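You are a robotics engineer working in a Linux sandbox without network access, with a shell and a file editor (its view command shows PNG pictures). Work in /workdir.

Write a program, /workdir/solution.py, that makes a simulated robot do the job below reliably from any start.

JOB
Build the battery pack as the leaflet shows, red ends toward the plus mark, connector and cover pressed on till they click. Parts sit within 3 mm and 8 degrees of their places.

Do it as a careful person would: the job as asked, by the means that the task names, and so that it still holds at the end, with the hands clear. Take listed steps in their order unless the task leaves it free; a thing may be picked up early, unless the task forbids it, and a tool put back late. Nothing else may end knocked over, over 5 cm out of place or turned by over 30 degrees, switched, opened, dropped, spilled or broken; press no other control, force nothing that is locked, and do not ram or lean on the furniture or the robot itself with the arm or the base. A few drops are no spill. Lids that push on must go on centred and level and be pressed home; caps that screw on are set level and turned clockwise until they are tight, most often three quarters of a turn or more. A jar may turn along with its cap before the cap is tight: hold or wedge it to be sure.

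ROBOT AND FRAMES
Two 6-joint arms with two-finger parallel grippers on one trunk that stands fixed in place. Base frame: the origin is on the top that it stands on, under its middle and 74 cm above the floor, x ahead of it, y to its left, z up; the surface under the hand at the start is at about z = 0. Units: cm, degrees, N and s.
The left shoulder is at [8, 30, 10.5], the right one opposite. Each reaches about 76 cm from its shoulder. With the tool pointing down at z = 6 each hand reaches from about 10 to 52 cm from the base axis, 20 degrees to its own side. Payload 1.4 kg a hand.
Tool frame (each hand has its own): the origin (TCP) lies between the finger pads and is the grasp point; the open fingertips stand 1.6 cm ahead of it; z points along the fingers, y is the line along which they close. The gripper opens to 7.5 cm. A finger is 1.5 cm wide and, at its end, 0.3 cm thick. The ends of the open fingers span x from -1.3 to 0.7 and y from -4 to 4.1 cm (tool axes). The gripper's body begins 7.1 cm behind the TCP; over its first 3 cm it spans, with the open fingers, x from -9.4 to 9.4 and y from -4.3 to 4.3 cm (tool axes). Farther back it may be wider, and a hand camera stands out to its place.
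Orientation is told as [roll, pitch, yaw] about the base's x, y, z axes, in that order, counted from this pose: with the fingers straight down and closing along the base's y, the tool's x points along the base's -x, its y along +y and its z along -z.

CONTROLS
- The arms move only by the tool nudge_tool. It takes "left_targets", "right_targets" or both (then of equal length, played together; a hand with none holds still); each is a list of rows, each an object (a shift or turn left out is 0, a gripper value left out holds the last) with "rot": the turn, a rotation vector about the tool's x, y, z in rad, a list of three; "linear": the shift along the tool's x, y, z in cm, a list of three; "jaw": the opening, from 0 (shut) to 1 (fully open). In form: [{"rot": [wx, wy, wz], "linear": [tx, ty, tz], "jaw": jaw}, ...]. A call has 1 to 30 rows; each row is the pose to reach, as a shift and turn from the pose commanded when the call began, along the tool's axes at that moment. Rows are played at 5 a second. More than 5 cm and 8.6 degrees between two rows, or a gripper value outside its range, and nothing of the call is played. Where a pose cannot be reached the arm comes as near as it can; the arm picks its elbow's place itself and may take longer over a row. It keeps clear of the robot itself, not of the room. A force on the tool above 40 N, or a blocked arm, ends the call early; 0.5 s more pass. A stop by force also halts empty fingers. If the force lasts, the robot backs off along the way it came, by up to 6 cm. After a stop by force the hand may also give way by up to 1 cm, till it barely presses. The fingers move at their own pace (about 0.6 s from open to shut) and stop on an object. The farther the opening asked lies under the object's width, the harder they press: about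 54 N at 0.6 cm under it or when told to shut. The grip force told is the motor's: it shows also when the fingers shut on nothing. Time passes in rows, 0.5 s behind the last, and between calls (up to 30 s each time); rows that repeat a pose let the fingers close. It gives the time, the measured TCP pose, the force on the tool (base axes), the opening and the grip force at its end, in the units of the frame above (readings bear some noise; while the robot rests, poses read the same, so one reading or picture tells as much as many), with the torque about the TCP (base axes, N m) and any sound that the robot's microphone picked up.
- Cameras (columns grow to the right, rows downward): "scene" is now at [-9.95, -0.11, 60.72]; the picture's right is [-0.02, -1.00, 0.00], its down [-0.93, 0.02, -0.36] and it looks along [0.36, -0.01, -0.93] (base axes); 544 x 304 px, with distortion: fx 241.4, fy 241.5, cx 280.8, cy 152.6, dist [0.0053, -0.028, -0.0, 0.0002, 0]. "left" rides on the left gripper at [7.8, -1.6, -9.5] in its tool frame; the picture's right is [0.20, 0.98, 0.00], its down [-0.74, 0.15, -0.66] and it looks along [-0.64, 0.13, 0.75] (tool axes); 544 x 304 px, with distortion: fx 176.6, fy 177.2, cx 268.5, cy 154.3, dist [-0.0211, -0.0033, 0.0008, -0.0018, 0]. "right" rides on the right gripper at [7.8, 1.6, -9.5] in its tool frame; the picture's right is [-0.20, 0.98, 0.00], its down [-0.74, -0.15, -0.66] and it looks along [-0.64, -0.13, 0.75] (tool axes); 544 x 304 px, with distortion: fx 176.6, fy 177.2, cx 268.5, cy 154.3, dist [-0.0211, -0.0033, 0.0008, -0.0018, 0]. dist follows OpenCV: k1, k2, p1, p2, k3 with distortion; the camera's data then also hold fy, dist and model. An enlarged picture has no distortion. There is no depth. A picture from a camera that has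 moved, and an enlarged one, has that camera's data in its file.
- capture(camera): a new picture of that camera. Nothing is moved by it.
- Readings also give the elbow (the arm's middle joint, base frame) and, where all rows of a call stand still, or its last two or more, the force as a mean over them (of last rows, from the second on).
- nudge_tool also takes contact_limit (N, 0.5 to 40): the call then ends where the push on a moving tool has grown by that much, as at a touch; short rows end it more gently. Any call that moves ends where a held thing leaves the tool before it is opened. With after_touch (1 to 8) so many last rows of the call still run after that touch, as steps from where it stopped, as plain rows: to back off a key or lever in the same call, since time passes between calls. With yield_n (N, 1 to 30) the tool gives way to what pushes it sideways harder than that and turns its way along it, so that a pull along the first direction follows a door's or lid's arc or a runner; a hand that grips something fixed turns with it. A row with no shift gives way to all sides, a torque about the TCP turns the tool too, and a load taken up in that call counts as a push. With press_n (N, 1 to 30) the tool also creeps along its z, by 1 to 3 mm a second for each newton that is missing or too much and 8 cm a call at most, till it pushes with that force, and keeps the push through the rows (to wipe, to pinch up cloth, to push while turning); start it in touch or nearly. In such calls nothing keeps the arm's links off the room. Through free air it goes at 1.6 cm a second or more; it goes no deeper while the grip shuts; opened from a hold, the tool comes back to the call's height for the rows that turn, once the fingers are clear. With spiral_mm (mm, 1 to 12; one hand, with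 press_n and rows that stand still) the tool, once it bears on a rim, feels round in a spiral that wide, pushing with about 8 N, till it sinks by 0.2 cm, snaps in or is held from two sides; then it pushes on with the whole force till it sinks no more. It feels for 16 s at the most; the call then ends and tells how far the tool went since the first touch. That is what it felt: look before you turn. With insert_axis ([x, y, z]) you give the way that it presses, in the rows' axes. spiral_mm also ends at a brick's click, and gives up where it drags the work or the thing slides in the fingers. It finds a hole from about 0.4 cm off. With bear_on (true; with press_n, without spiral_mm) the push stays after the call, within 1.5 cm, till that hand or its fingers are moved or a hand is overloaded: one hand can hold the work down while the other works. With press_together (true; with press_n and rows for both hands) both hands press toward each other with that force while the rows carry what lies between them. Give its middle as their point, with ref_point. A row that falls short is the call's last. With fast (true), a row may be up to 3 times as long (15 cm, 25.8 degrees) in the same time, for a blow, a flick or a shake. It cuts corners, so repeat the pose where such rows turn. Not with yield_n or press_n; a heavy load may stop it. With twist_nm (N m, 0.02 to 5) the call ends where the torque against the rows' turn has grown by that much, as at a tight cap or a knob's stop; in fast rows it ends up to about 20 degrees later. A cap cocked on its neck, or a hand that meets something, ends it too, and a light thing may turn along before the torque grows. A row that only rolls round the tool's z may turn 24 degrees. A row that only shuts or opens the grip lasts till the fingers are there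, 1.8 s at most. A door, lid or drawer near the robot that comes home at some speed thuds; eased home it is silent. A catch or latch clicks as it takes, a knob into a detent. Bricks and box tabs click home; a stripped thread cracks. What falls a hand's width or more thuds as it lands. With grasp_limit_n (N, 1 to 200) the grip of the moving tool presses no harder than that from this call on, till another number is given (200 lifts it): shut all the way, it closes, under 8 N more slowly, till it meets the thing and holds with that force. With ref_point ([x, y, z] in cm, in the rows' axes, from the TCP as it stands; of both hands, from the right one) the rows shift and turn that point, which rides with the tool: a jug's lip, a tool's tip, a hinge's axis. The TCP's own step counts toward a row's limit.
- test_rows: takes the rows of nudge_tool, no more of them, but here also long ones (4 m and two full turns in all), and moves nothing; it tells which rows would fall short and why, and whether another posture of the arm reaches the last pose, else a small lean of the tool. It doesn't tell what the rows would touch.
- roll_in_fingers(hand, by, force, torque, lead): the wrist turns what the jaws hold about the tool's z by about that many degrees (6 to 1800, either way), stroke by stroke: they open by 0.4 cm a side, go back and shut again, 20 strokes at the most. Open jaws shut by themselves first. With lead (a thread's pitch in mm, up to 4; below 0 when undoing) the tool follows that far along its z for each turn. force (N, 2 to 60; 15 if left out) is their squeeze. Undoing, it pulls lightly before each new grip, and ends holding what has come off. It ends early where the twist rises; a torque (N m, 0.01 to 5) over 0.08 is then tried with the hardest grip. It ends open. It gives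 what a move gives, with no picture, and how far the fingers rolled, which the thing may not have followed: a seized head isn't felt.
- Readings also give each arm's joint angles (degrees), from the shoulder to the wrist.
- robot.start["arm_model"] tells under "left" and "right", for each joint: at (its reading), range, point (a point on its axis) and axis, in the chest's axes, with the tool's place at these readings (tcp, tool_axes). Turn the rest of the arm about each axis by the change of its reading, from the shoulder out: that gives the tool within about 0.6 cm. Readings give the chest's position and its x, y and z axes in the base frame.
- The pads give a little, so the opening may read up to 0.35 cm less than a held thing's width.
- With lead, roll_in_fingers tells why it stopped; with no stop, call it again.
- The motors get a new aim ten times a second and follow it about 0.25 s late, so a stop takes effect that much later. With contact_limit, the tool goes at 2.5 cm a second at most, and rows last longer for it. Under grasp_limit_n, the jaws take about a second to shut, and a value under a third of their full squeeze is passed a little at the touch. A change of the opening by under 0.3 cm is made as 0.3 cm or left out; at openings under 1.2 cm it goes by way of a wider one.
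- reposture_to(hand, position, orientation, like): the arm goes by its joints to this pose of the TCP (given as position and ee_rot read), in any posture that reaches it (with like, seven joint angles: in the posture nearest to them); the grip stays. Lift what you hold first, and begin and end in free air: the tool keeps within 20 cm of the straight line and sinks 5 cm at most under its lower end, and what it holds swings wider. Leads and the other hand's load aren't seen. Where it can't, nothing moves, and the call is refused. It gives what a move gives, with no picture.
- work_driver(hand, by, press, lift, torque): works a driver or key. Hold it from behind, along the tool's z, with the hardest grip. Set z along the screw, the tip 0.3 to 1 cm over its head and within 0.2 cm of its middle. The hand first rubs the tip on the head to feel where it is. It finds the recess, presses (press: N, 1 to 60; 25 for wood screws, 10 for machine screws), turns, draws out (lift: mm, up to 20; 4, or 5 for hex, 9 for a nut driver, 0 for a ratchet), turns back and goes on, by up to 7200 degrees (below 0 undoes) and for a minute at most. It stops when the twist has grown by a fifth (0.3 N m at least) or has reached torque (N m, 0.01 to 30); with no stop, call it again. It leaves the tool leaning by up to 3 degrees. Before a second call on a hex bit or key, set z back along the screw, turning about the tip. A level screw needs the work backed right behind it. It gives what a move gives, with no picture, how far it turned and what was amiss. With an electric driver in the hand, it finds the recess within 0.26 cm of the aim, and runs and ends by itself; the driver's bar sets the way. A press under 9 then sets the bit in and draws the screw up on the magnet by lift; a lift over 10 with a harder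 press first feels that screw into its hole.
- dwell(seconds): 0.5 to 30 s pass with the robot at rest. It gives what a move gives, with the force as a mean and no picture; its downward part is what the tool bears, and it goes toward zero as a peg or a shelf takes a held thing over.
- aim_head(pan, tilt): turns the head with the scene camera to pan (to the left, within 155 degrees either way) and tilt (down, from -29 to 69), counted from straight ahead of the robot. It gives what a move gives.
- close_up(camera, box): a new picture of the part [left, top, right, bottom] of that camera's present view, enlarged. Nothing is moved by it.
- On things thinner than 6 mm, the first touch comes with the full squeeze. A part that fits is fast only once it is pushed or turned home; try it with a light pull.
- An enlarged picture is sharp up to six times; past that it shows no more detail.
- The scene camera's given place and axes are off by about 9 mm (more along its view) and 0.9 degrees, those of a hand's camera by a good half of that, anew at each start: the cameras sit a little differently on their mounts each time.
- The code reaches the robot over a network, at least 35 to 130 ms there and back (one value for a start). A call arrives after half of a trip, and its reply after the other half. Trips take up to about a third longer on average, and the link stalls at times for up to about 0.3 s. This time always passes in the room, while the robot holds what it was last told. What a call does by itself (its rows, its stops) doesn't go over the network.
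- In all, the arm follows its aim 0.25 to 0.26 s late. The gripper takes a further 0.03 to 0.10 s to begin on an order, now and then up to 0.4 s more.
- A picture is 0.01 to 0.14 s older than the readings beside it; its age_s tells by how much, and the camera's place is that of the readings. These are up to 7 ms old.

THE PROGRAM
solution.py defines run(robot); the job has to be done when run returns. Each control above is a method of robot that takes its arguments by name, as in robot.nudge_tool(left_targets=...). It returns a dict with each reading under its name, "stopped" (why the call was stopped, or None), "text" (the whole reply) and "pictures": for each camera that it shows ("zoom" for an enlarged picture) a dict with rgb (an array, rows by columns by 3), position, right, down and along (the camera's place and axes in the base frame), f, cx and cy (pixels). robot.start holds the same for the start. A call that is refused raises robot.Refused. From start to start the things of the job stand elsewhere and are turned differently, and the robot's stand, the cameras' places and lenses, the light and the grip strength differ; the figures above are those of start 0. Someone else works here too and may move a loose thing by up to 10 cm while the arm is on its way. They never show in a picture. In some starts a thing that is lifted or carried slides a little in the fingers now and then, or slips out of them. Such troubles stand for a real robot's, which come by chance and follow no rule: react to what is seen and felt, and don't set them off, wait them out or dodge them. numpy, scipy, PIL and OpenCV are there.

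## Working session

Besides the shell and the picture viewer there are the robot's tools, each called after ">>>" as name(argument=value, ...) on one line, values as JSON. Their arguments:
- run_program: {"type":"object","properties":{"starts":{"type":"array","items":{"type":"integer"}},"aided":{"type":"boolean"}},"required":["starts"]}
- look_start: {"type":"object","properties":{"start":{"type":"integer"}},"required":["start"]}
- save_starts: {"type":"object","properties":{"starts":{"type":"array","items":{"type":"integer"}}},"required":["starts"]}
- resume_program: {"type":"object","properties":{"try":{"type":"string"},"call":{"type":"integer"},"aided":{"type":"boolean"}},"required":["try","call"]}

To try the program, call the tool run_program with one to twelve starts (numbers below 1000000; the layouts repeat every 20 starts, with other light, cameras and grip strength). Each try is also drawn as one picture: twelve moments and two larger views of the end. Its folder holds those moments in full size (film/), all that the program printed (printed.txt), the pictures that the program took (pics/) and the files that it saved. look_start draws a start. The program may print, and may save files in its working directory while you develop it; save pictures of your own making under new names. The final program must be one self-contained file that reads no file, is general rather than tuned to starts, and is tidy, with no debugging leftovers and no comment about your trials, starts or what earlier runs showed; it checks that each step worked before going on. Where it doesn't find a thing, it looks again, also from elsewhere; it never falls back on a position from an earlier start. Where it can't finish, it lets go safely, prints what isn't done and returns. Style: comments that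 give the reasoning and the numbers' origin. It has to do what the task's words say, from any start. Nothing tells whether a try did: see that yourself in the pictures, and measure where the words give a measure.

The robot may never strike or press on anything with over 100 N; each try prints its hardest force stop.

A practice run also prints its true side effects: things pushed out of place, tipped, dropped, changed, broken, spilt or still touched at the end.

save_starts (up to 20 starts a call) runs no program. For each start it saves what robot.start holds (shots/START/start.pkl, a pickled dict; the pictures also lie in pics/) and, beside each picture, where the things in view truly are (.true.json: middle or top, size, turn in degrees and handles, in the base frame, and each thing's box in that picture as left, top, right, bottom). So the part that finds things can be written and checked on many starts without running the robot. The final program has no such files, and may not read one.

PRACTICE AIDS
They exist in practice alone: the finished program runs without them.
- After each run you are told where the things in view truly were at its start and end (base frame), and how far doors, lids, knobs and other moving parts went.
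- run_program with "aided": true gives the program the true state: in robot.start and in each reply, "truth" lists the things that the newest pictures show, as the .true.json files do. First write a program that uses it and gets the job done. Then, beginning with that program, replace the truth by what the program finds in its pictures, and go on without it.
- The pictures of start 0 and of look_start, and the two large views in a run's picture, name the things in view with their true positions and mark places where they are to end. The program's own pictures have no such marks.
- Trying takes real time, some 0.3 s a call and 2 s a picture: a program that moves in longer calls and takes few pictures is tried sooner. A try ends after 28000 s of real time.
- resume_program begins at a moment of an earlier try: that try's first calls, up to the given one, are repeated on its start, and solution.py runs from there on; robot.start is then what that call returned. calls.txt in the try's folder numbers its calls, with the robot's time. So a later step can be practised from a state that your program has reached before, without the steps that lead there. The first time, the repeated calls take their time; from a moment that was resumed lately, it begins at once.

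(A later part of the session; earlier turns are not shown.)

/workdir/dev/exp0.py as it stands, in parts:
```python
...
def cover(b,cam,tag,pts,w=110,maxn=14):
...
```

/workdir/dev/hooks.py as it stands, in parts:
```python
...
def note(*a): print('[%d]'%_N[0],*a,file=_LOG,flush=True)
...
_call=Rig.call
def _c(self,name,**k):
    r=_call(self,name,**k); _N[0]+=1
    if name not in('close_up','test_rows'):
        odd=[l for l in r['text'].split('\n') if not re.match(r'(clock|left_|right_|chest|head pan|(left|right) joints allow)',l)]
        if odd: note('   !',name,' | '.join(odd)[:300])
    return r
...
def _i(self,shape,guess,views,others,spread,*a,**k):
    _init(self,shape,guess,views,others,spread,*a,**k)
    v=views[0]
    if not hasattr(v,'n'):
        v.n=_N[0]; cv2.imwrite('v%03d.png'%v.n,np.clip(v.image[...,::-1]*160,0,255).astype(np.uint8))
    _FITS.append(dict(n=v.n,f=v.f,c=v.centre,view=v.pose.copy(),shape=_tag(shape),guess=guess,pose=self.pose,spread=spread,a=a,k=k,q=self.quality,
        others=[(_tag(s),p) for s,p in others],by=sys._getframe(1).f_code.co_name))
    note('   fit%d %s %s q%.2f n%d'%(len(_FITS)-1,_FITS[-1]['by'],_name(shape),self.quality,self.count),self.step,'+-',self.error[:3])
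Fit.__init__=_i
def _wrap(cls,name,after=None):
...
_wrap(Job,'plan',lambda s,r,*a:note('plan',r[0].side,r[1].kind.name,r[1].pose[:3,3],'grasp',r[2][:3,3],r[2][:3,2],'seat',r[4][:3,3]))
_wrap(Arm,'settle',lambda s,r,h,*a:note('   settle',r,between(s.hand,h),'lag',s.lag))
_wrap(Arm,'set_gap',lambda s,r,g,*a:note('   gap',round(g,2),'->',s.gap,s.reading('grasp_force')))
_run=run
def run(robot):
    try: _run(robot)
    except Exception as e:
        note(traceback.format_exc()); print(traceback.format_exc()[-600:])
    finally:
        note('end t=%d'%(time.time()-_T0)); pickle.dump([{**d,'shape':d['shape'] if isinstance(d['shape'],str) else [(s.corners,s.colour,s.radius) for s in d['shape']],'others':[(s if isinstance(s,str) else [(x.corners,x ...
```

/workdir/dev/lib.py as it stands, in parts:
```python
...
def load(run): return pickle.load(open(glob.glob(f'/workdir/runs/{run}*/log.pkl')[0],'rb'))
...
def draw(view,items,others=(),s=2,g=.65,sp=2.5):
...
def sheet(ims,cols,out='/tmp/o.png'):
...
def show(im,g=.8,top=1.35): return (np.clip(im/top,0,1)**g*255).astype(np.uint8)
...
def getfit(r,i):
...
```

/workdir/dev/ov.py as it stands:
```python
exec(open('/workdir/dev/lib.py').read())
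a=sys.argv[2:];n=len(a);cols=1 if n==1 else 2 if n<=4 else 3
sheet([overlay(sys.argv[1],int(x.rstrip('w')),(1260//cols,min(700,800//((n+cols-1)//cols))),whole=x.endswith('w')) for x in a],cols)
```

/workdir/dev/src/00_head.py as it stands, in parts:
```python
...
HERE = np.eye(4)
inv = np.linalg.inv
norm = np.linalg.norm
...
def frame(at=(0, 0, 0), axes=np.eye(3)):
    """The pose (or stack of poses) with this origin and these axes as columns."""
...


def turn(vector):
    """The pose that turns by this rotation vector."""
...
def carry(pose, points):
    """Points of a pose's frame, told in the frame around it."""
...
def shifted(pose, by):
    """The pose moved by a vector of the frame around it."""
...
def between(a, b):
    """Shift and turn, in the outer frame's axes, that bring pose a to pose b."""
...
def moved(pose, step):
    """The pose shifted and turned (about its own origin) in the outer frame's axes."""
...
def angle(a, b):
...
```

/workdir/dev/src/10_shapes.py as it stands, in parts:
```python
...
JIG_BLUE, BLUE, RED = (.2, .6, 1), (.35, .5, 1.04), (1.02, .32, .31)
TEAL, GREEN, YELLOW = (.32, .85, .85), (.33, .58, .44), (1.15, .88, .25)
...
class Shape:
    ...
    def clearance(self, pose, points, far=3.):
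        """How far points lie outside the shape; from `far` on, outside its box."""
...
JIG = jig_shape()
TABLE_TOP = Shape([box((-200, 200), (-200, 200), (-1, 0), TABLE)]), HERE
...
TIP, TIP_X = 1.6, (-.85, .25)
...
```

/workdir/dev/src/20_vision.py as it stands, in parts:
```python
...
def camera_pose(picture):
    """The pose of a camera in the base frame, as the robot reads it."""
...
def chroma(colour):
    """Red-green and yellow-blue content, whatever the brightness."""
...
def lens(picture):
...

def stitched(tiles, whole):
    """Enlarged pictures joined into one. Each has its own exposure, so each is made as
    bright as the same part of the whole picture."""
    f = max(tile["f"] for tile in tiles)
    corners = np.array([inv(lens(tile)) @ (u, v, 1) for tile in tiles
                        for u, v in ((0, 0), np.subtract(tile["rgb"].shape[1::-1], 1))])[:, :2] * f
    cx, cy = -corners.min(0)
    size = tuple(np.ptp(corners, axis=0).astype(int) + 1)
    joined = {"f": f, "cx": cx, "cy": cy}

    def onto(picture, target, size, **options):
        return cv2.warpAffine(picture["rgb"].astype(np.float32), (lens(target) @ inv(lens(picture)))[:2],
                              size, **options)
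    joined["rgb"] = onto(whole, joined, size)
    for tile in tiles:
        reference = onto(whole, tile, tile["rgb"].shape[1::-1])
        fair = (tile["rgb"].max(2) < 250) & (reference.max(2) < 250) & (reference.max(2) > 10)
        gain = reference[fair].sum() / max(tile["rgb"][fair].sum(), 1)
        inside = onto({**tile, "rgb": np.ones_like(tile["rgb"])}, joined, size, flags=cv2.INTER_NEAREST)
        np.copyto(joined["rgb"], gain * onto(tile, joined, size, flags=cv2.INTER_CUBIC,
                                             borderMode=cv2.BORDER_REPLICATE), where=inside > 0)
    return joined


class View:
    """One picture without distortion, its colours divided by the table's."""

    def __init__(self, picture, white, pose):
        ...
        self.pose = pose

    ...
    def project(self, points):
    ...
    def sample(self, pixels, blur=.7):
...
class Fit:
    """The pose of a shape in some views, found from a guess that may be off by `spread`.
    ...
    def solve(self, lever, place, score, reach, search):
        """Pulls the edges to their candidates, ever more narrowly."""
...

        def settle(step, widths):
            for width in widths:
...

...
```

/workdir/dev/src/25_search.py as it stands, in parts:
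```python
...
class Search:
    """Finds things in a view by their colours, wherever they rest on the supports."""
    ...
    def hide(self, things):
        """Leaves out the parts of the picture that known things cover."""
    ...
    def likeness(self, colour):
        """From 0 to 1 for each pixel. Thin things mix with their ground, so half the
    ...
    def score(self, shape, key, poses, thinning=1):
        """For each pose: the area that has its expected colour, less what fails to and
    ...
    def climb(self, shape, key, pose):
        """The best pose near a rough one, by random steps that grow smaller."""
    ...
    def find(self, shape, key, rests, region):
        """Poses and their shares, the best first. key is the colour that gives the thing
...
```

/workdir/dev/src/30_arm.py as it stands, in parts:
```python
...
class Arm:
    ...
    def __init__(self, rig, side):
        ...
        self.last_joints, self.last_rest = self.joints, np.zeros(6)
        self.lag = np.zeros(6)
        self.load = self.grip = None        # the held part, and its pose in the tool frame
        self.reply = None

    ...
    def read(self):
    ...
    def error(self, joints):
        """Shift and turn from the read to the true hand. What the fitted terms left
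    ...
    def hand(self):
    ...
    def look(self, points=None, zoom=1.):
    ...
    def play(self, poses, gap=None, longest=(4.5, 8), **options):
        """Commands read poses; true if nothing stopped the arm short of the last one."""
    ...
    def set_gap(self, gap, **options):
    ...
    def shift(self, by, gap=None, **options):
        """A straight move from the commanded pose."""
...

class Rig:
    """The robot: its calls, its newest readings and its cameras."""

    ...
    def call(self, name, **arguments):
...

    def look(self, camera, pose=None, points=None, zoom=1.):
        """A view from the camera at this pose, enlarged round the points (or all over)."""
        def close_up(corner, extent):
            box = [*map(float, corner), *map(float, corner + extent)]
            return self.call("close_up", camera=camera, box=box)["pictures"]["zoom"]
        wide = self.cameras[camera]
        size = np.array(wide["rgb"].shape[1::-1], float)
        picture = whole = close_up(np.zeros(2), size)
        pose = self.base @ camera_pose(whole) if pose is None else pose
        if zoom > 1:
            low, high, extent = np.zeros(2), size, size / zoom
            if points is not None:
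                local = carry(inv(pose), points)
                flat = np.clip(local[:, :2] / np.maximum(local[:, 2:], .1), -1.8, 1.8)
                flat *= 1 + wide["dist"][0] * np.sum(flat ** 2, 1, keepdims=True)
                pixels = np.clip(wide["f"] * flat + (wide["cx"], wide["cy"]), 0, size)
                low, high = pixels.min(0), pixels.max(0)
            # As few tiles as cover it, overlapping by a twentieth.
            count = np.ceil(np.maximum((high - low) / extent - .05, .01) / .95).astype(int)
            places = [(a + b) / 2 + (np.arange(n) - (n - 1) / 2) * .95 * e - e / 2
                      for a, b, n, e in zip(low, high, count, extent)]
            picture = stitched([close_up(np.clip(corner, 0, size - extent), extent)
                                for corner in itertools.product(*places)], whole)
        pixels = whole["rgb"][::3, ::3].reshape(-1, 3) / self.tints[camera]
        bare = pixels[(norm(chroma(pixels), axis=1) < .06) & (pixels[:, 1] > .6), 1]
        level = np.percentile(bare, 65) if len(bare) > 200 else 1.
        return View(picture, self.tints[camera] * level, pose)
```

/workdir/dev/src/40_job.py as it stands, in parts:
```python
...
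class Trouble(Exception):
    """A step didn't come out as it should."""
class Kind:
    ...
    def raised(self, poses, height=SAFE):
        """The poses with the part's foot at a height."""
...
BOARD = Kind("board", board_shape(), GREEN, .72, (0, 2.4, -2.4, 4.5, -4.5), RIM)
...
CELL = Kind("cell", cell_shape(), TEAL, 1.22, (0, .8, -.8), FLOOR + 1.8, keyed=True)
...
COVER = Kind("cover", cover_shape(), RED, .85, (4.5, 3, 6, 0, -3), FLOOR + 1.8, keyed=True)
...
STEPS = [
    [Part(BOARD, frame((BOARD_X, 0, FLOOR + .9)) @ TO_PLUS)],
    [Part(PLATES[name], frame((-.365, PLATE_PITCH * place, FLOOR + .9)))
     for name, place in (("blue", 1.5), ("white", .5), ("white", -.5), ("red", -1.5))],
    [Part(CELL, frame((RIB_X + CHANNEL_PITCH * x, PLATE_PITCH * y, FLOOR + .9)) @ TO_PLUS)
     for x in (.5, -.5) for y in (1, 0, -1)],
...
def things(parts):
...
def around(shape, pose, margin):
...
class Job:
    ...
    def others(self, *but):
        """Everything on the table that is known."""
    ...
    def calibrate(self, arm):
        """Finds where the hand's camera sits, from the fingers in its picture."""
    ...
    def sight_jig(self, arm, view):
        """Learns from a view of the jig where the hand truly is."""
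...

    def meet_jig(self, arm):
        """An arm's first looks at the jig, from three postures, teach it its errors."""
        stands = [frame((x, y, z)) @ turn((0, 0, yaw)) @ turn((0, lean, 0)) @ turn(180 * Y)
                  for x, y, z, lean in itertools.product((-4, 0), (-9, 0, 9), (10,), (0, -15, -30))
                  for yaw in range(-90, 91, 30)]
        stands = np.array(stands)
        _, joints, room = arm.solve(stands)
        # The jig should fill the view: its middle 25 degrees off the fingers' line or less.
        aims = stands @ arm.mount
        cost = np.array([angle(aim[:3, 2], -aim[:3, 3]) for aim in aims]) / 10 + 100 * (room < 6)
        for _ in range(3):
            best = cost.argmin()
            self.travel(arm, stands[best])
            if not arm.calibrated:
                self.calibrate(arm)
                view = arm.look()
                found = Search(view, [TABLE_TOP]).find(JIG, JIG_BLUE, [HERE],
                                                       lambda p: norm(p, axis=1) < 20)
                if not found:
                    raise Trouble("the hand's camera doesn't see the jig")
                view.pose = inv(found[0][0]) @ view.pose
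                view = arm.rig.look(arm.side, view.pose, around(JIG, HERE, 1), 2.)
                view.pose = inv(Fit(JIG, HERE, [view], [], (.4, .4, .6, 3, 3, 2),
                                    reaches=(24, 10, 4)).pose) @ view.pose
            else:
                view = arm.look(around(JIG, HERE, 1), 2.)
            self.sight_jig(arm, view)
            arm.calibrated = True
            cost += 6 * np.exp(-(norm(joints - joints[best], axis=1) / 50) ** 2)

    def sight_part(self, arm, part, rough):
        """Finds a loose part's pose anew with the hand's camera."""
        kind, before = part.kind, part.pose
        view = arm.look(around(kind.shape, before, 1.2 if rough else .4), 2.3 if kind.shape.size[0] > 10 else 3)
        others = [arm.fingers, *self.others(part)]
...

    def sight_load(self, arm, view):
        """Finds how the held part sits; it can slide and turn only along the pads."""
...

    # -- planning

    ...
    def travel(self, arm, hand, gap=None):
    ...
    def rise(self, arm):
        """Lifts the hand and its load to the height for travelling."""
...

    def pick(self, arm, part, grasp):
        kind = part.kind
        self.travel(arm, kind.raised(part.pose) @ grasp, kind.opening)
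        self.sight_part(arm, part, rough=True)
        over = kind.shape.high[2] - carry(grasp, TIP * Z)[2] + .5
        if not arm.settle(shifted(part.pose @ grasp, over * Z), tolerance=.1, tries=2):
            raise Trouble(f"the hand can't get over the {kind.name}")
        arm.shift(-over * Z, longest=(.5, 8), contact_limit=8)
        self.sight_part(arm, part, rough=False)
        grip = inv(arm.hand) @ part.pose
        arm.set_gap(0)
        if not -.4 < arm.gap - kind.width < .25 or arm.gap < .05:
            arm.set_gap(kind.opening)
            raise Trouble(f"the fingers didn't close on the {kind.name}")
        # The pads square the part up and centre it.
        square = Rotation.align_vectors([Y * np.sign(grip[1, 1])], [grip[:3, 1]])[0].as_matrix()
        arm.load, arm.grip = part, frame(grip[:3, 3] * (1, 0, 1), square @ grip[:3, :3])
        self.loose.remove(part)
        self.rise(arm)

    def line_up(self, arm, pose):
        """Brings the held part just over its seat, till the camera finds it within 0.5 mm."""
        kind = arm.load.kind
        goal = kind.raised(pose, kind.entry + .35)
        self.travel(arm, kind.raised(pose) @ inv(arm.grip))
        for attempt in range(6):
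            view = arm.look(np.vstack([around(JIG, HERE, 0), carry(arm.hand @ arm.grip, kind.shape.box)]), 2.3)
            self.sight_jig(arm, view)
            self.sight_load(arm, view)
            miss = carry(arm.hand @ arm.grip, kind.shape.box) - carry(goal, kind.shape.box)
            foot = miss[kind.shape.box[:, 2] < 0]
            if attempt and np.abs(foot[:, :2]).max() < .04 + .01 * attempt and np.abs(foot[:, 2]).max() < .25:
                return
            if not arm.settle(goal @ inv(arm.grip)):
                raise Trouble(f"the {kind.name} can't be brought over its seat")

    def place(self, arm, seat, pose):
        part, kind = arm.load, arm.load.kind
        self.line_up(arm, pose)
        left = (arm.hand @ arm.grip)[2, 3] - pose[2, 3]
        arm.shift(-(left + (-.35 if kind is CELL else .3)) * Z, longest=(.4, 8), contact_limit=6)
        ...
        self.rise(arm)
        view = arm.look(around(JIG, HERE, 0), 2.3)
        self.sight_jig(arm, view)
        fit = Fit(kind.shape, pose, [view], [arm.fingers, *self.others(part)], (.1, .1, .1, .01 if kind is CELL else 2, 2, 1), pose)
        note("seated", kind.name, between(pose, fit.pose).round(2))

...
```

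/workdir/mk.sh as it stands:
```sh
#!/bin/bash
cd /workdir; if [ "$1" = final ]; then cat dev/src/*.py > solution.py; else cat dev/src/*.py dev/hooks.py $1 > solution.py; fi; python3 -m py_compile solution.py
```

View /tmp/o1.png

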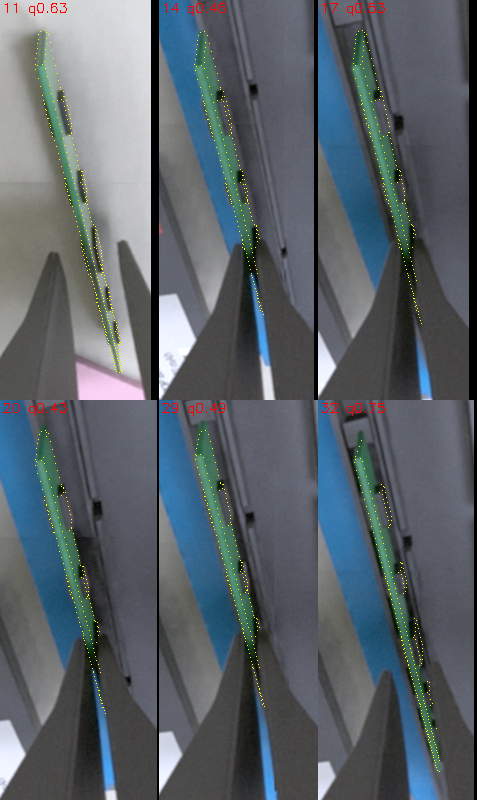

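View /tmp/o.png

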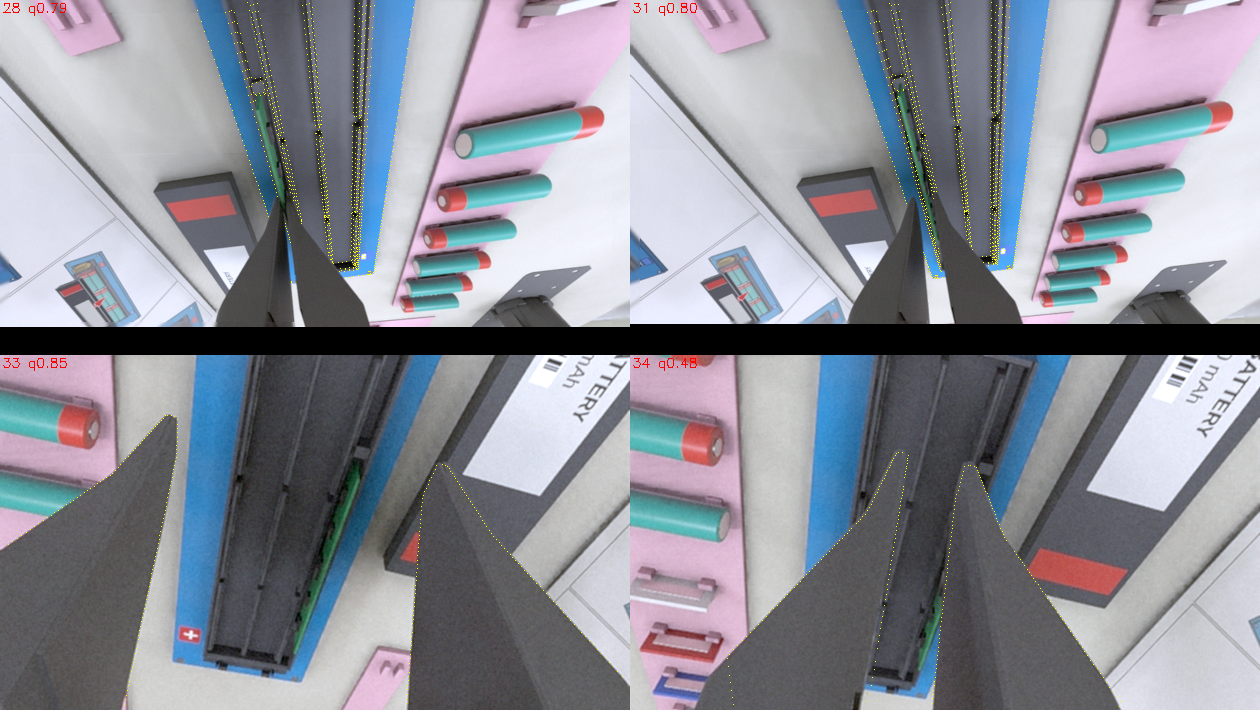

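```bash
cd /workdir; ls runs/014_start11/film runs/014_start11/pics | head -40; cat > /tmp/a.py <<'E'
exec(open('/workdir/dev/lib.py').read())
ims=[]
for i,pad in ((29,60),(32,60),(33,0)):
    d=getfit('014',i);v=d['v'];u=v.project(carry(STEPS[0][0].pose,BOARD.shape.box))
    lo=np.clip(u.min(0)-60,0,v.size-40).astype(int);hi=np.clip(u.max(0)+60,lo+40,v.size).astype(int)
    im=show(v.image[lo[1]:hi[1],lo[0]:hi[0]],.6,1.)
    im=np.rot90(im)
    s=1250/im.shape[1];ims.append(cv2.resize(im,None,fx=s,fy=s,interpolation=cv2.INTER_CUBIC))
sheet(ims[:2],1)
E
python3 /tmp/a.py
```

```text
runs/014_start11/film:
00_0s.png
01_8s.png
02_27s.png
03_32s.png
04_44s.png
05_52s.png
06_63s.png
07_70s.png
08_83s.png
09_90s.png
10_105s.png
11_109s.png

runs/014_start11/pics:
000_left.json
000_left.png
000_right.json
000_right.png
000_scene.json
000_scene.png
005_zoom.json
005_zoom.png
006_zoom.json
006_zoom.png
007_zoom.json
007_zoom.png
008_zoom.json
008_zoom.png
009_zoom.json
009_zoom.png
010_zoom.json
010_zoom.png
011_zoom.json
011_zoom.png
012_zoom.json
012_zoom.png
013_zoom.json
013_zoom.png
014_zoom.json
```

View /tmp/o.png

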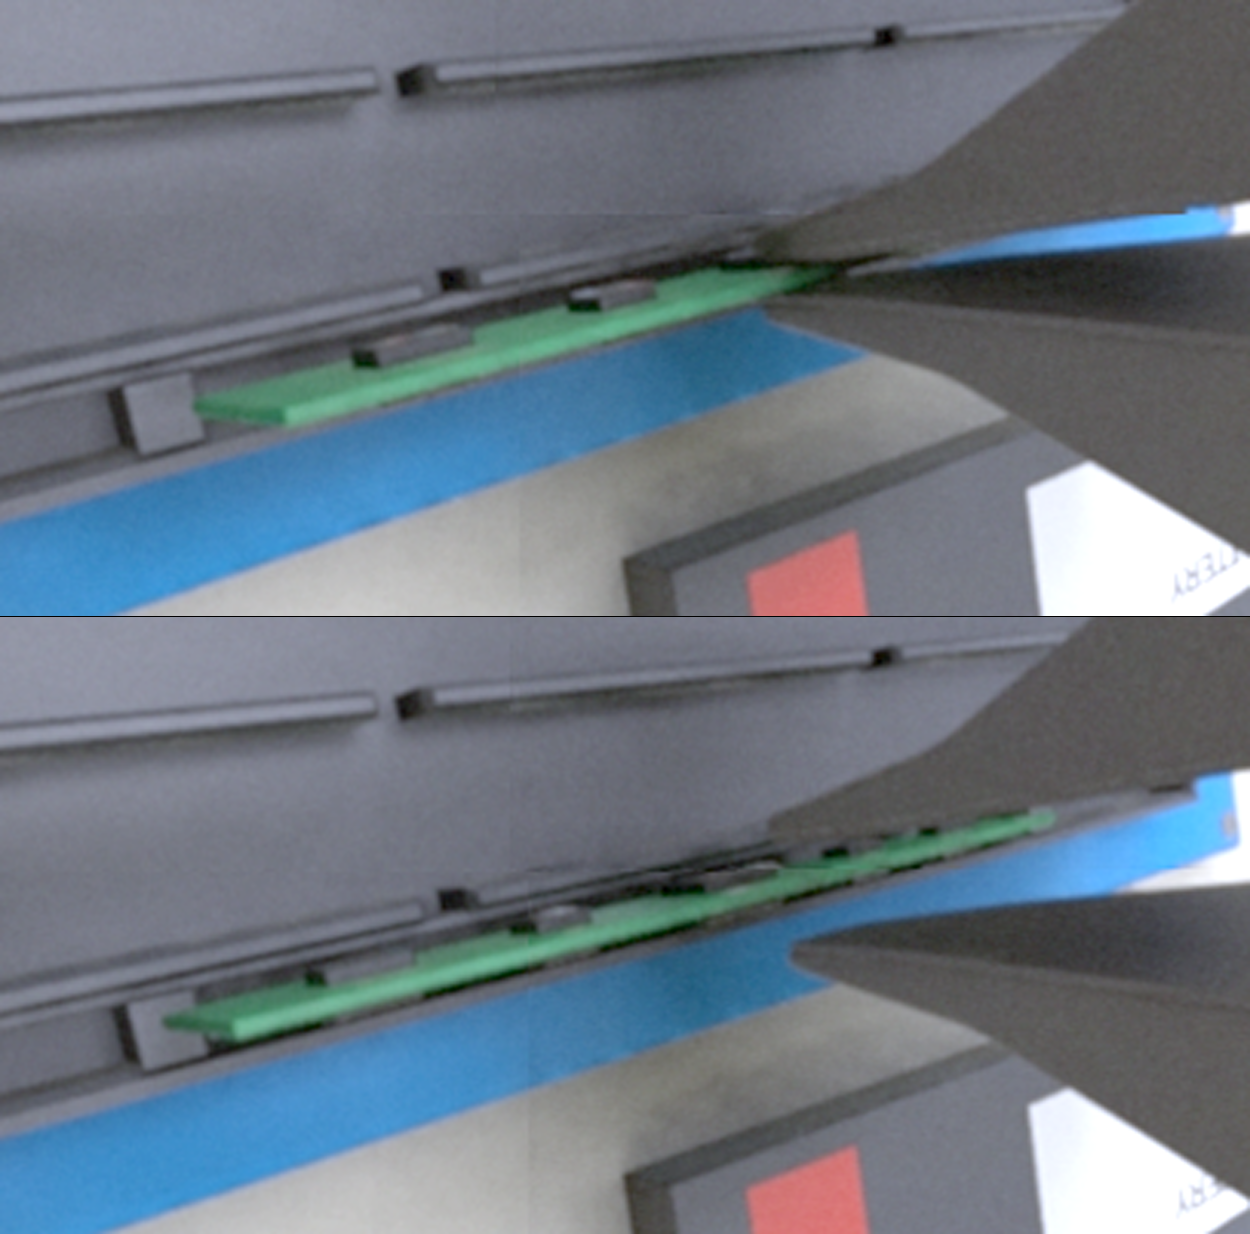

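View /workdir/runs/014_start11/film.png

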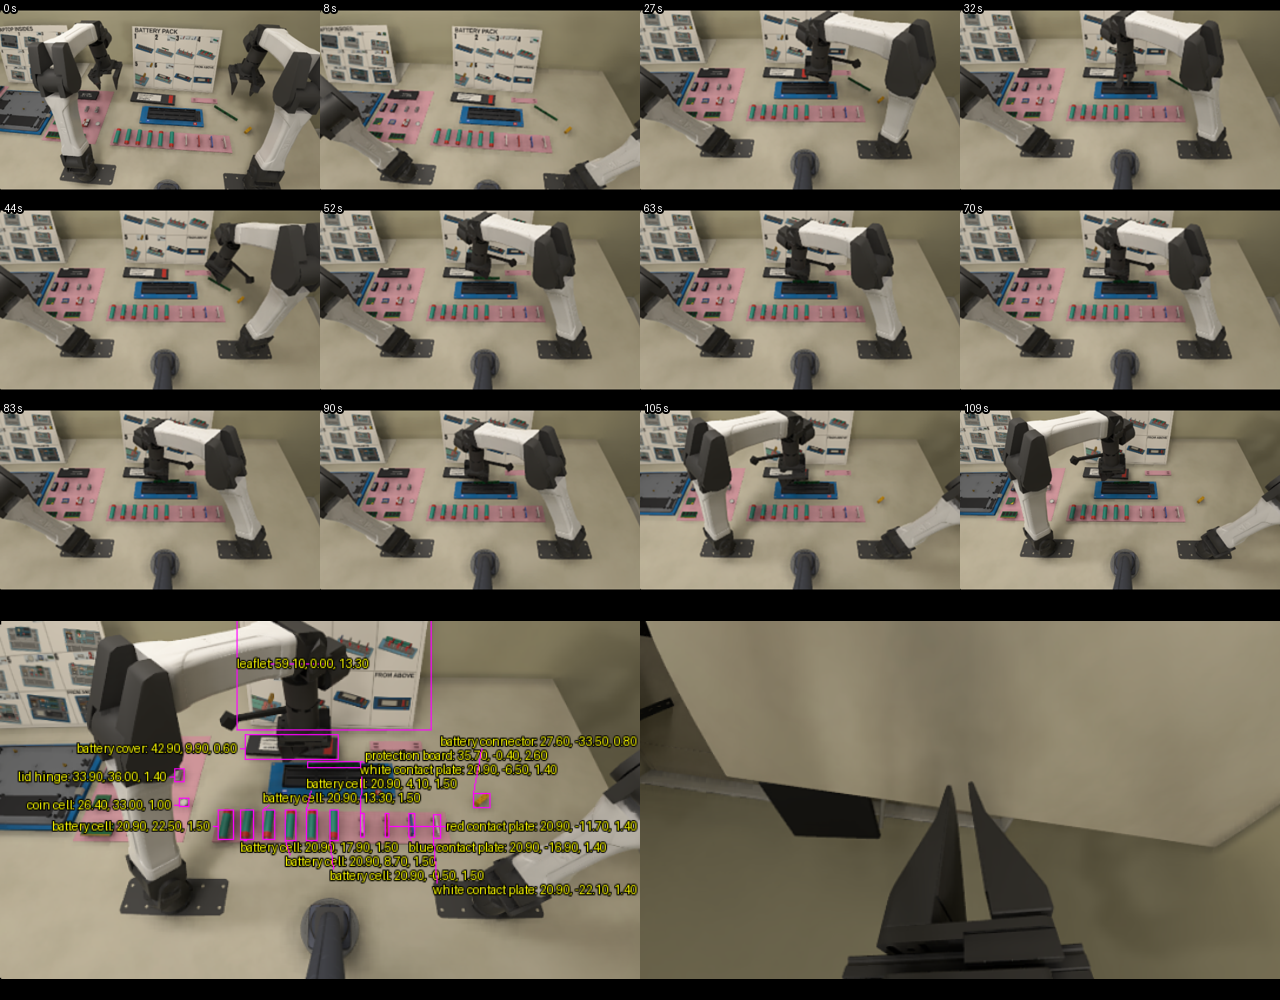

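```bash
cd /workdir; cat > /tmp/a.py <<'E'
exec(open('/workdir/dev/lib.py').read())
ims=[]
d=getfit('014',14);v=d['v'];L=carry(inv(v.pose)@d['pose'],BOARD.shape.box);r=L[:,:2]/L[:,2:];lo=r.min(0)-.05;hi=r.max(0)+.05;hi[1]=lo[1]+.62*(hi[1]-lo[1])
for i in (11,14,17,20,23,26,29):
    v=getfit('014',i)['v'];F=800
    A,B=np.meshgrid(np.arange(lo[0],hi[0]-.1,1/F),np.arange(lo[1],hi[1],1/F))
    im=show(v.sample(np.stack([A,B],-1)*v.f+v.centre,.3),.6,1.).copy();im[::50,::3]=(255,0,255);im[::3,::50]=(255,0,255);ims.append(im)
sheet(ims,7)
E
python3 /tmp/a.py
```

```text
(no output)
```

View /tmp/o.png

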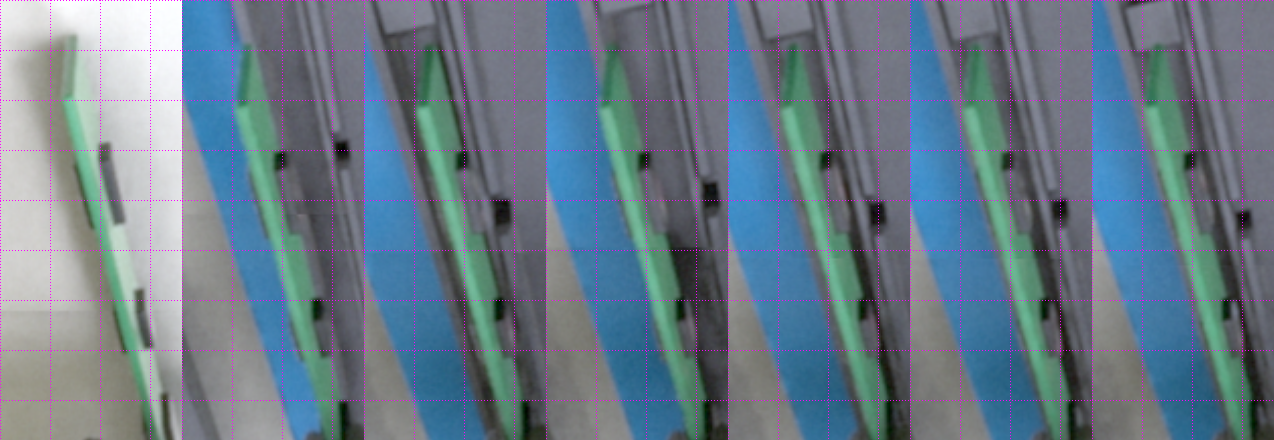

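```bash
cd /workdir/dev; python3 - <<'E'
p='src/20_vision.py';s=open(p).read()
a=s.index('def stitched');b=s.index('class View')
s=s[:a]+'''def stitched(tiles):
    """Enlarged pictures joined into one. Each has its own exposure, so each is made as
    bright as those before it where they overlap."""
    f = max(tile["f"] for tile in tiles)
    corners = np.array([inv(lens(tile)) @ (u, v, 1) for tile in tiles
                        for u, v in ((0, 0), np.subtract(tile["rgb"].shape[1::-1], 1))])[:, :2] * f
    cx, cy = -corners.min(0)
    size = tuple(np.ptp(corners, axis=0).astype(int) + 1)
    joined = {"f": f, "cx": cx, "cy": cy, "rgb": np.zeros((*size[::-1], 3), np.float32)}
    for tile in tiles:
        warp, rgb = (lens(joined) @ inv(lens(tile)))[:2], tile["rgb"].astype(np.float32)
        inside = cv2.warpAffine(np.ones(rgb.shape[:2]), warp, size, flags=cv2.INTER_NEAREST) > 0
        new = cv2.warpAffine(rgb, warp, size, flags=cv2.INTER_CUBIC, borderMode=cv2.BORDER_REPLICATE)[inside]
        old = joined["rgb"][inside]
        fair = (np.maximum(new, old).max(1) < 250) & (np.minimum(new, old).max(1) > 10)
        joined["rgb"][inside] = new * (old[fair].sum() + 1) / (new[fair].sum() + 1)
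    return joined


'''+s[b:]
open(p,'w').write(s)

p='src/30_arm.py';s=open(p).read()
a=s.index('    def settle(');b=s.index('class Rig')
s=s[:a]+'''    def trim(self, hand, tolerance=.03, **options):
        """Brings the hand exactly to a pose nearby; true unless something stopped it.

        A joint sticks up to 0.4 degrees short of its aim, so the aim is moved on by what
        is missing till the readings agree.
        """
        goal = self.solve(hand[None])[0][0]
        for _ in range(8):
            miss = between(self.read, goal)
            note("      trim", miss)
            if norm(miss[:2]) < tolerance and abs(miss[2]) < .12 and norm(miss[3:]) < 10 * tolerance:
                break
            if not self.play([moved(self.commanded, miss)] * 2, longest=(1, 4), **options):
                return False
        return True


'''+s[b:]
s=s.replace("        self.lag = np.zeros(6)\n","")
a=s.index('    def look(self, camera')
s=s[:a]+'''    def look(self, camera, pose=None, points=None, zoom=1.):
        """A view from the camera at this pose, enlarged round the points (or all over)."""
        wide = self.cameras[camera]
        size = np.array(wide["rgb"].shape[1::-1], float)
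        low, high, extent = np.zeros(2), size, size / zoom
        boxes = [[*low, *high]] if points is None and zoom > 1 else []
        if points is not None:
            local = carry(inv(pose), points)
            flat = np.clip(local[:, :2] / np.maximum(local[:, 2:], .1), -1.8, 1.8)
            flat *= 1 + wide["dist"][0] * np.sum(flat ** 2, 1, keepdims=True)
            pixels = np.clip(wide["f"] * flat + (wide["cx"], wide["cy"]), 0, size)
            low, high = pixels.min(0), pixels.max(0)
        # As few tiles as cover it, overlapping by a twentieth.
        count = np.ceil(np.maximum((high - low) / extent - .05, .01) / .95 - 1e-6).astype(int)
        places = [(a + b) / 2 + (np.arange(n) - (n - 1) / 2) * .95 * e - e / 2
                  for a, b, n, e in zip(low, high, count, extent)]
        for corner in itertools.product(*places):
            corner = np.clip(corner, 0, size - extent)
            boxes.append([*corner, *(corner + extent)])
        tiles = [self.call("close_up", camera=camera, box=list(map(float, box)))["pictures"]["zoom"]
                 for box in boxes]
        picture = stitched(tiles)
        pixels = picture["rgb"][::5, ::5].reshape(-1, 3) / self.tints[camera]
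        bare = pixels[(norm(chroma(pixels), axis=1) < .06) & (pixels[:, 1] > .7), 1]
        level = np.percentile(bare, 65) if len(bare) > len(pixels) / 20 else 1.2
        return View(picture, self.tints[camera] * level,
                    self.base @ camera_pose(tiles[0]) if pose is None else pose)
'''
open(p,'w').write(s)

p='src/40_job.py';s=open(p).read()
a=s.index('    def meet_jig');b=s.index('    def sight_part')
s=s[:a]+'''    def meet_jig(self, arm):
        """An arm's first looks at the jig, from three postures, teach it its errors."""
        stands = np.array([frame((x, y, 10)) @ turn(yaw * Z) @ turn((180 + lean) * Y)
                           for x, y, yaw, lean in itertools.product(
                               (-12, -4, 0), (-9, 0, 9), range(-90, 91, 30), (0, -15, -30))])
        _, joints, room = arm.solve(stands)
        cameras = stands @ arm.mount
        cost = np.array([angle(c[:3, 2], -c[:3, 3]) for c in cameras]) / 10 + 100 * (room < 6)
        # The black fingers are measured at the first stand, clear of the black case and cover.
        eyes, tips = cameras[:, None, :3, 3], carry(stands, np.array([(0, 0, TIP), (-3, 0, -2)]))
        ground = eyes + (tips - eyes) * eyes[..., 2:] / (eyes - tips)[..., 2:]
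        dark = [(JIG, HERE), *things(p for p in self.loose if p.kind is COVER)]
        shaded = np.min([shape.clearance(pose, ground).min(1) for shape, pose in dark], 0) < 4
        for first in (True, False, False):
            best = np.argmin(cost + 20 * first * shaded)
            self.travel(arm, stands[best])
            if first:
                self.calibrate(arm)
                view = arm.look()
                found = Search(view, [TABLE_TOP]).find(JIG, JIG_BLUE, [HERE], lambda p: norm(p, axis=1) < 20)
                if not found:
                    raise Trouble("the hand's camera doesn't see the jig")
                view = arm.rig.look(arm.side, inv(found[0][0]) @ view.pose, around(JIG, HERE, 1), 1.8)
                view.pose = inv(Fit(JIG, HERE, [view], [], (.4, .4, .6, 3, 3, 2),
                                    reaches=(24, 10, 4)).pose) @ view.pose
            else:
                view = arm.look(around(JIG, HERE, 0), 1.8)
            self.sight_jig(arm, view)
            cost += 6 * np.exp(-(norm(joints - joints[best], axis=1) / 50) ** 2)
        arm.calibrated = True

'''+s[b:]
a=s.index('    def sight_load');b=s.index('    # -- planning')
s=s[:a]+'''    def sight_load(self, arm, view, spread):
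        """Finds how the held part sits, within a spread about the fingertips."""
        kind, pose = arm.load.kind, arm.hand @ arm.grip
        pivot = frame(carry(arm.hand, (TIP - .3) * Z), pose[:3, :3])
        fit = Fit(kind.shape, pose, [view], [arm.fingers, *self.others()], spread, pivot, (10, 4, 2.5))
        if fit.quality < .2:
            raise Trouble(f"the {kind.name} isn't to be made out in the fingers")
        return inv(arm.hand) @ fit.pose

    def look_at_load(self, arm):
        """One picture of the held part's near half and of what lies round it."""
        half = min(arm.load.kind.shape.size[0] / 2, 5.5)
        return arm.look(carry(arm.hand, np.array([(half + 1, 0, 2), (-1, 0, 2)])), 2.)

'''+s[b:]
a=s.index('    def pick');b=s.index('    def place')
s=s[:a]+'''    def pick(self, arm, part, grasp):
        kind = part.kind
        self.travel(arm, kind.raised(part.pose) @ grasp, kind.opening)
        self.sight_part(arm, part, rough=True)
        over = kind.shape.high[2] - carry(grasp, TIP * Z)[2] + .5
        if not (arm.trim(shifted(part.pose @ grasp, over * Z), .1)
                and arm.shift(-over * Z, longest=(.5, 8), contact_limit=8)):
            raise Trouble(f"the fingers can't get down round the {kind.name}")
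        self.sight_part(arm, part, rough=False)
        arm.trim(part.pose @ grasp, .07)
        arm.set_gap(0)
        if not -.4 < arm.gap - kind.width < .25 or arm.gap < .05:
            arm.set_gap(kind.opening)
            raise Trouble(f"the fingers didn't close on the {kind.name}")
        # The pads square the part up and centre it.
        grip = inv(arm.hand) @ part.pose
        square = Rotation.align_vectors([Y * np.sign(grip[1, 1])], [grip[:3, 1]])[0].as_matrix()
        arm.load, arm.grip = part, frame(grip[:3, 3] * (1, 0, 1), square @ grip[:3, :3])
        self.loose.remove(part)
        arm.grip = self.sight_load(arm, self.look_at_load(arm), (.1, .04, .003, .03, .03, .3))
        self.rise(arm)

    def line_up(self, arm, pose):
        """Brings the held part just over its seat, till the camera finds it within 0.5 mm."""
        kind = arm.load.kind
        goal = kind.raised(pose, kind.entry + .35)
        self.travel(arm, kind.raised(pose) @ inv(arm.grip))
        for attempt in range(6):
            view = self.look_at_load(arm)
            self.sight_jig(arm, view)
            self.sight_load(arm, view, (.2, .002, .1, .02, 1.5, .02))
            miss = carry(arm.hand @ arm.grip, kind.shape.box) - carry(goal, kind.shape.box)
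            foot = np.abs(miss[kind.shape.box[:, 2] < 0]).max(0)
            note("   miss", foot)
            if attempt and foot[:2].max() < .04 + .01 * attempt and foot[2] < .25:
                return
            if not arm.trim(goal @ inv(arm.grip)):
                raise Trouble(f"the {kind.name} can't be brought over its seat")

'''+s[b:]
s=s.replace("view = arm.look(around(JIG, HERE, 0), 2.3)\n        self.sight_jig(arm, view)\n        fit = Fit(kind.shape, pose","view = arm.look(around(kind.shape, pose, .3), 2.)\n        self.sight_jig(arm, view)\n        fit = Fit(kind.shape, pose")
s=s.replace("(.1, .1, .1, .01 if kind is CELL else 2, 2, 1), pose)","(.2, .1, .4, .03, 3, 1), pose, (20, 8, 3))")
s=s.replace("view = arm.look(around(kind.shape, before, 1.2 if rough else .4), 2.3 if kind.shape.size[0] > 10 else 3)","view = arm.look(around(kind.shape, before, 1. if rough else .3), 1.7 if kind.shape.size[0] > 10 else 2.6)")
open(p,'w').write(s)

p='hooks.py';s=open(p).read()
s=s.replace("_wrap(Arm,'settle',lambda s,r,h,*a:note('   settle',r,between(s.hand,h),'lag',s.lag))\n","")
s=s.replace("    r=_call(self,name,**k); _N[0]+=1\n","    r=_call(self,name,**k); _N[0]+=1\n    _CALLS.append((name,k,{a:b for a,b in r.items() if a!='pictures'}))\n")
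s=s.replace("_JOB=[]","_CALLS=[]")
s=s.replace("note('end t=%d'%(time.time()-_T0));","note('end t=%d'%(time.time()-_T0)); pickle.dump(_CALLS,open('calls.pkl','wb'));")
s=s.replace("self.step,'+-',self.error[:3])","self.step)")
open(p,'w').write(s)
E
cd ..; ./mk.sh
```

```text
(no output)
```

>>> run_program(starts=[11], aided=true)

```text
start 11: the program ran to its end; ended at 50 s after 34 calls; force stops 0; side effects: pack board is still touched; picture: runs/015_start11/film.png
truly, at the start (base frame, cm): battery cell middle [20.9, 22.5, 1.5], turned 90.0 degrees; battery cell middle [20.9, 17.9, 1.5], turned 90.0 degrees; battery cell middle [20.9, 13.3, 1.5], turned 90.0 degrees; battery cell middle [20.9, 8.7, 1.5], turned 90.0 degrees; battery cell middle [20.9, 4.1, 1.5], turned 90.0 degrees; battery cell middle [20.9, -0.5, 1.5], turned 90.0 degrees; blue contact plate middle [20.9, -16.9, 1.4], turned -90.0 degrees; white contact plate middle [20.9, -6.5, 1.4], turned -90.0 degrees; white contact plate middle [20.9, -22.1, 1.4], turned -90.0 degrees; red contact plate middle [20.9, -11.7, 1.4], turned -90.0 degrees; protection board middle [36.1, -25.2, 0.9], turned -128.0 degrees; battery connector middle [27.6, -33.5, 0.8], turned -140.0 degrees; battery cover middle [42.9, 9.9, 0.6], turned -93.0 degrees; lid hinge middle [33.9, 36.0, 1.4], turned 0.0 degrees; lid hinge middle [33.9, 41.0, 1.4], turned 0.0 degrees; coin cell middle [26.4, 33.0, 1.0], turned -90.0 degrees
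truly, at the end (base frame, cm): battery cell middle [20.9, 22.5, 1.5], turned 90.0 degrees; battery cell middle [20.9, 17.9, 1.5], turned 90.0 degrees; battery cell middle [20.9, 13.3, 1.5], turned 90.0 degrees; battery cell middle [20.9, 8.7, 1.5], turned 90.0 degrees; battery cell middle [20.9, 4.1, 1.5], turned 90.0 degrees; battery cell middle [20.9, -0.5, 1.5], turned 90.0 degrees; blue contact plate middle [20.9, -16.9, 1.4], turned -90.0 degrees; white contact plate middle [20.9, -6.5, 1.4], turned -90.0 degrees; white contact plate middle [20.9, -22.1, 1.4], turned -90.0 degrees; red contact plate middle [20.9, -11.7, 1.4], turned -90.0 degrees; protection board middle [36.1, -25.2, 0.9], turned -129.0 degrees; battery connector middle [27.6, -33.5, 0.8], turned -140.0 degrees; battery cover middle [42.9, 9.9, 0.6], turned -93.0 degrees; memory stick middle [19.6, 50.0, 1.0], turned -90.0 degrees; processor middle [26.4, 51.8, 1.0], turned 0.0 degrees; radio card middle [26.4, 45.0, 1.0], turned -90.0 degrees
)
    ~~~~~~~~~~~~~~~~^^
  File "solution.py", line 1342, in build
    self.pick(arm, part, grasp)
    ~~~~~~~~~^^^^^^^^^^^^^^^^^^
  File "solution.py", line 1384, in g
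    r=f(self,*a,**k)
  File "solution.py", line 1296, in pick
    arm.grip = self.sight_load(arm, self.look_at_load(arm), (.1, .04, .003, .03, .03, .3))
               ~~~~~~~~~~~~~~~^^^^^^^^^^^^^^^^^^^^^^^^^^^^^^^^^^^^^^^^^^^^^^^^^^^^^^^^^^^^
  File "solution.py", line 1185, in sight_load
    raise Trouble(f"the {kind.name} isn't to be made out in the fingers")
<run_path>.Trouble: the board isn't to be made out in the fingers
```

```bash
cd /workdir; cat runs/015_start11/notes.txt | grep -v '^  ' | cut -c1-200; python3 dev/ov.py 015 2w 4w 6w 10w 11w 12w
```

```text
[0] park t=0
[13]    fit0 survey jig q0.77 n1227 [-0.32  0.07  0.43 -0.   -0.01  0.83]
[13] survey base [-33.05   0.08   0.01] 3 2 [('cover', 9.5, 9.8), ('cell', -12.1, -0.4), ('cell', -12.4, 13.4), ('cell', -12.4, 17.9), ('cell', -12.4, 8.8), ('cell', -12.4, 4.2), ('cell', -12.4, 22.5)
[13] plan right board [  2.68 -25.24   0.9 ] grasp [0.3  0.   1.78] [ 0.  0. -1.] seat [2.4  0.   1.88]
[13] meet_jig right t=13
[15]    gap 7.0 -> 6.99 0.1
[16]    fit1 calibrate fingers q0.90 n155 [-0.23  0.01  0.48  0.27  0.28  0.35]
[17]    gap 1.5 -> 1.44 0.1
[18]    fit2 calibrate fingers q0.72 n186 [-0.02 -0.01  0.01  0.08 -0.28 -0.58]
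[21]    fit3 meet_jig jig q0.55 n1031 [-0.13 -0.41 -0.14 -2.36  0.87 -0.86]
[21]    fit4 sight_jig jig q0.61 n942 [ 0.   -0.01  0.03  0.01  0.08  0.01]
[21]    fit5 sight_jig jig q0.59 n966 [ 0.   -0.    0.    0.01  0.02  0.  ]
[23]    fit6 sight_jig jig q0.69 n1003 [ 0.27 -0.29 -0.28  0.55 -1.    0.51]
[23]    fit7 sight_jig jig q0.67 n1012 [ 0.    0.    0.   -0.03  0.03  0.03]
[25]    fit8 sight_jig jig q0.70 n565 [ 0.11  0.06  0.47  0.65  0.53 -0.14]
[25]    fit9 sight_jig jig q0.71 n570 [ 0.01 -0.    0.01  0.01  0.04 -0.  ]
[25] plan right board [  2.68 -25.24   0.9 ] grasp [0.52 0.   1.8 ] [-0.14  0.   -0.99] seat [2.4  0.   1.88]
[25] pick right board t=29
[28]    fit10 sight_part board q0.27 n183 [ 0.41 -0.04 -0.31  0.01 -0.08 -0.16]
[28]       trim [-1.96 -2.85 -3.29  0.54 -0.52 -0.99]
[29]       trim [-0.05  0.03 -0.06 -0.11  0.11 -0.38]
[31]    fit11 sight_part board q0.32 n205 [-0.03 -0.03 -0.01 -0.   -0.01 -0.95]
[31]       trim [-0.11  0.08 -0.38 -0.23  0.8  -1.27]
[32]       trim [-0.    0.01  0.07 -0.21  0.02 -0.04]
[33]    gap 0 -> 0.41 59.9
[34]    fit12 sight_load board q0.12 n144 [-0.13 -0.06  0.   -0.    0.   -0.86]
[34] Traceback (most recent call last):
<run_path>.Trouble: the board isn't to be made out in the fingers

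[34] end t=37
```

View /tmp/o.png

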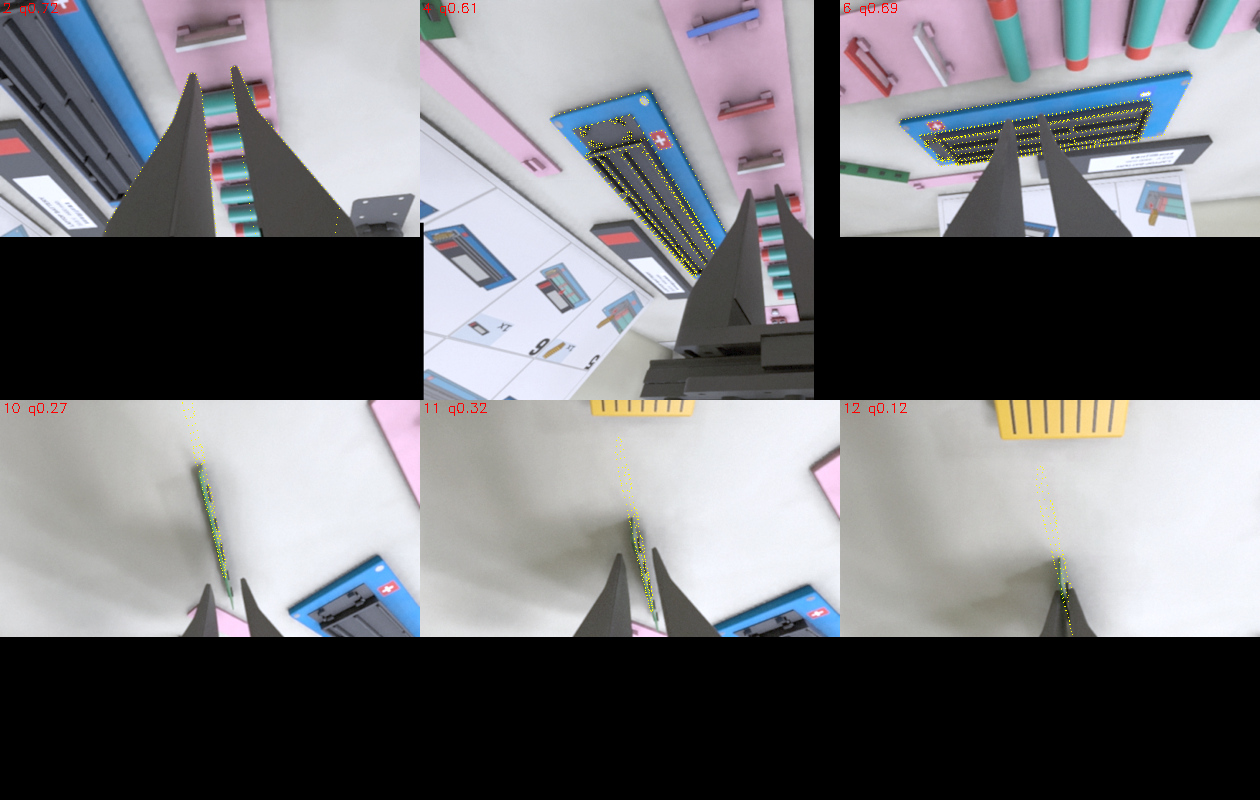

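```bash
cd /workdir; cat > /tmp/a.py <<'E'
exec(open('/workdir/dev/lib.py').read())
d=getfit('015',10);v=d['v'];S=Search(v,[TABLE_TOP]);S.hide(d['others'][:1])
P=getfit('014',10)['pose'];P[2,3]=.9
F=S.find(BOARD.shape,GREEN,[HERE],lambda p:BOARD.shape.clearance(P,p)<2)
for p,s in F: print(p[:3,3],s,S.score(BOARD.shape,GREEN,p[None]))
print(S.climb(BOARD.shape,GREEN,P))
im=draw(v,[(BOARD.shape,S.climb(BOARD.shape,GREEN,P)[2])],[],s=3)[150:850,600:1050];L=cv2.resize((S.likeness(GREEN)*255).astype(np.uint8),None,fx=3,fy=3)[150:850,600:1050]
sheet([cv2.resize(show(v.image),None,fx=3,fy=3,interpolation=2)[150:850,600:1050],im,np.dstack([L]*3)],3)
E
python3 /tmp/a.py
```

```text
[  2.59  -25.811   0.9  ] 0.5609896399968484 (array([0.841]), array([0.561]))
[  7.205 -20.23    0.9  ] 0.3216348361944083 (array([-0.074]), array([0.322]))
(np.float64(0.6677675333947217), np.float64(0.5180639213387012), array([[ -0.626,   0.78 ,   0.001,   3.185],
       [ -0.78 ,  -0.626,   0.003, -25.161],
       [  0.003,   0.001,   1.   ,   0.9  ],
       [  0.   ,   0.   ,   0.   ,   1.   ]]))
```

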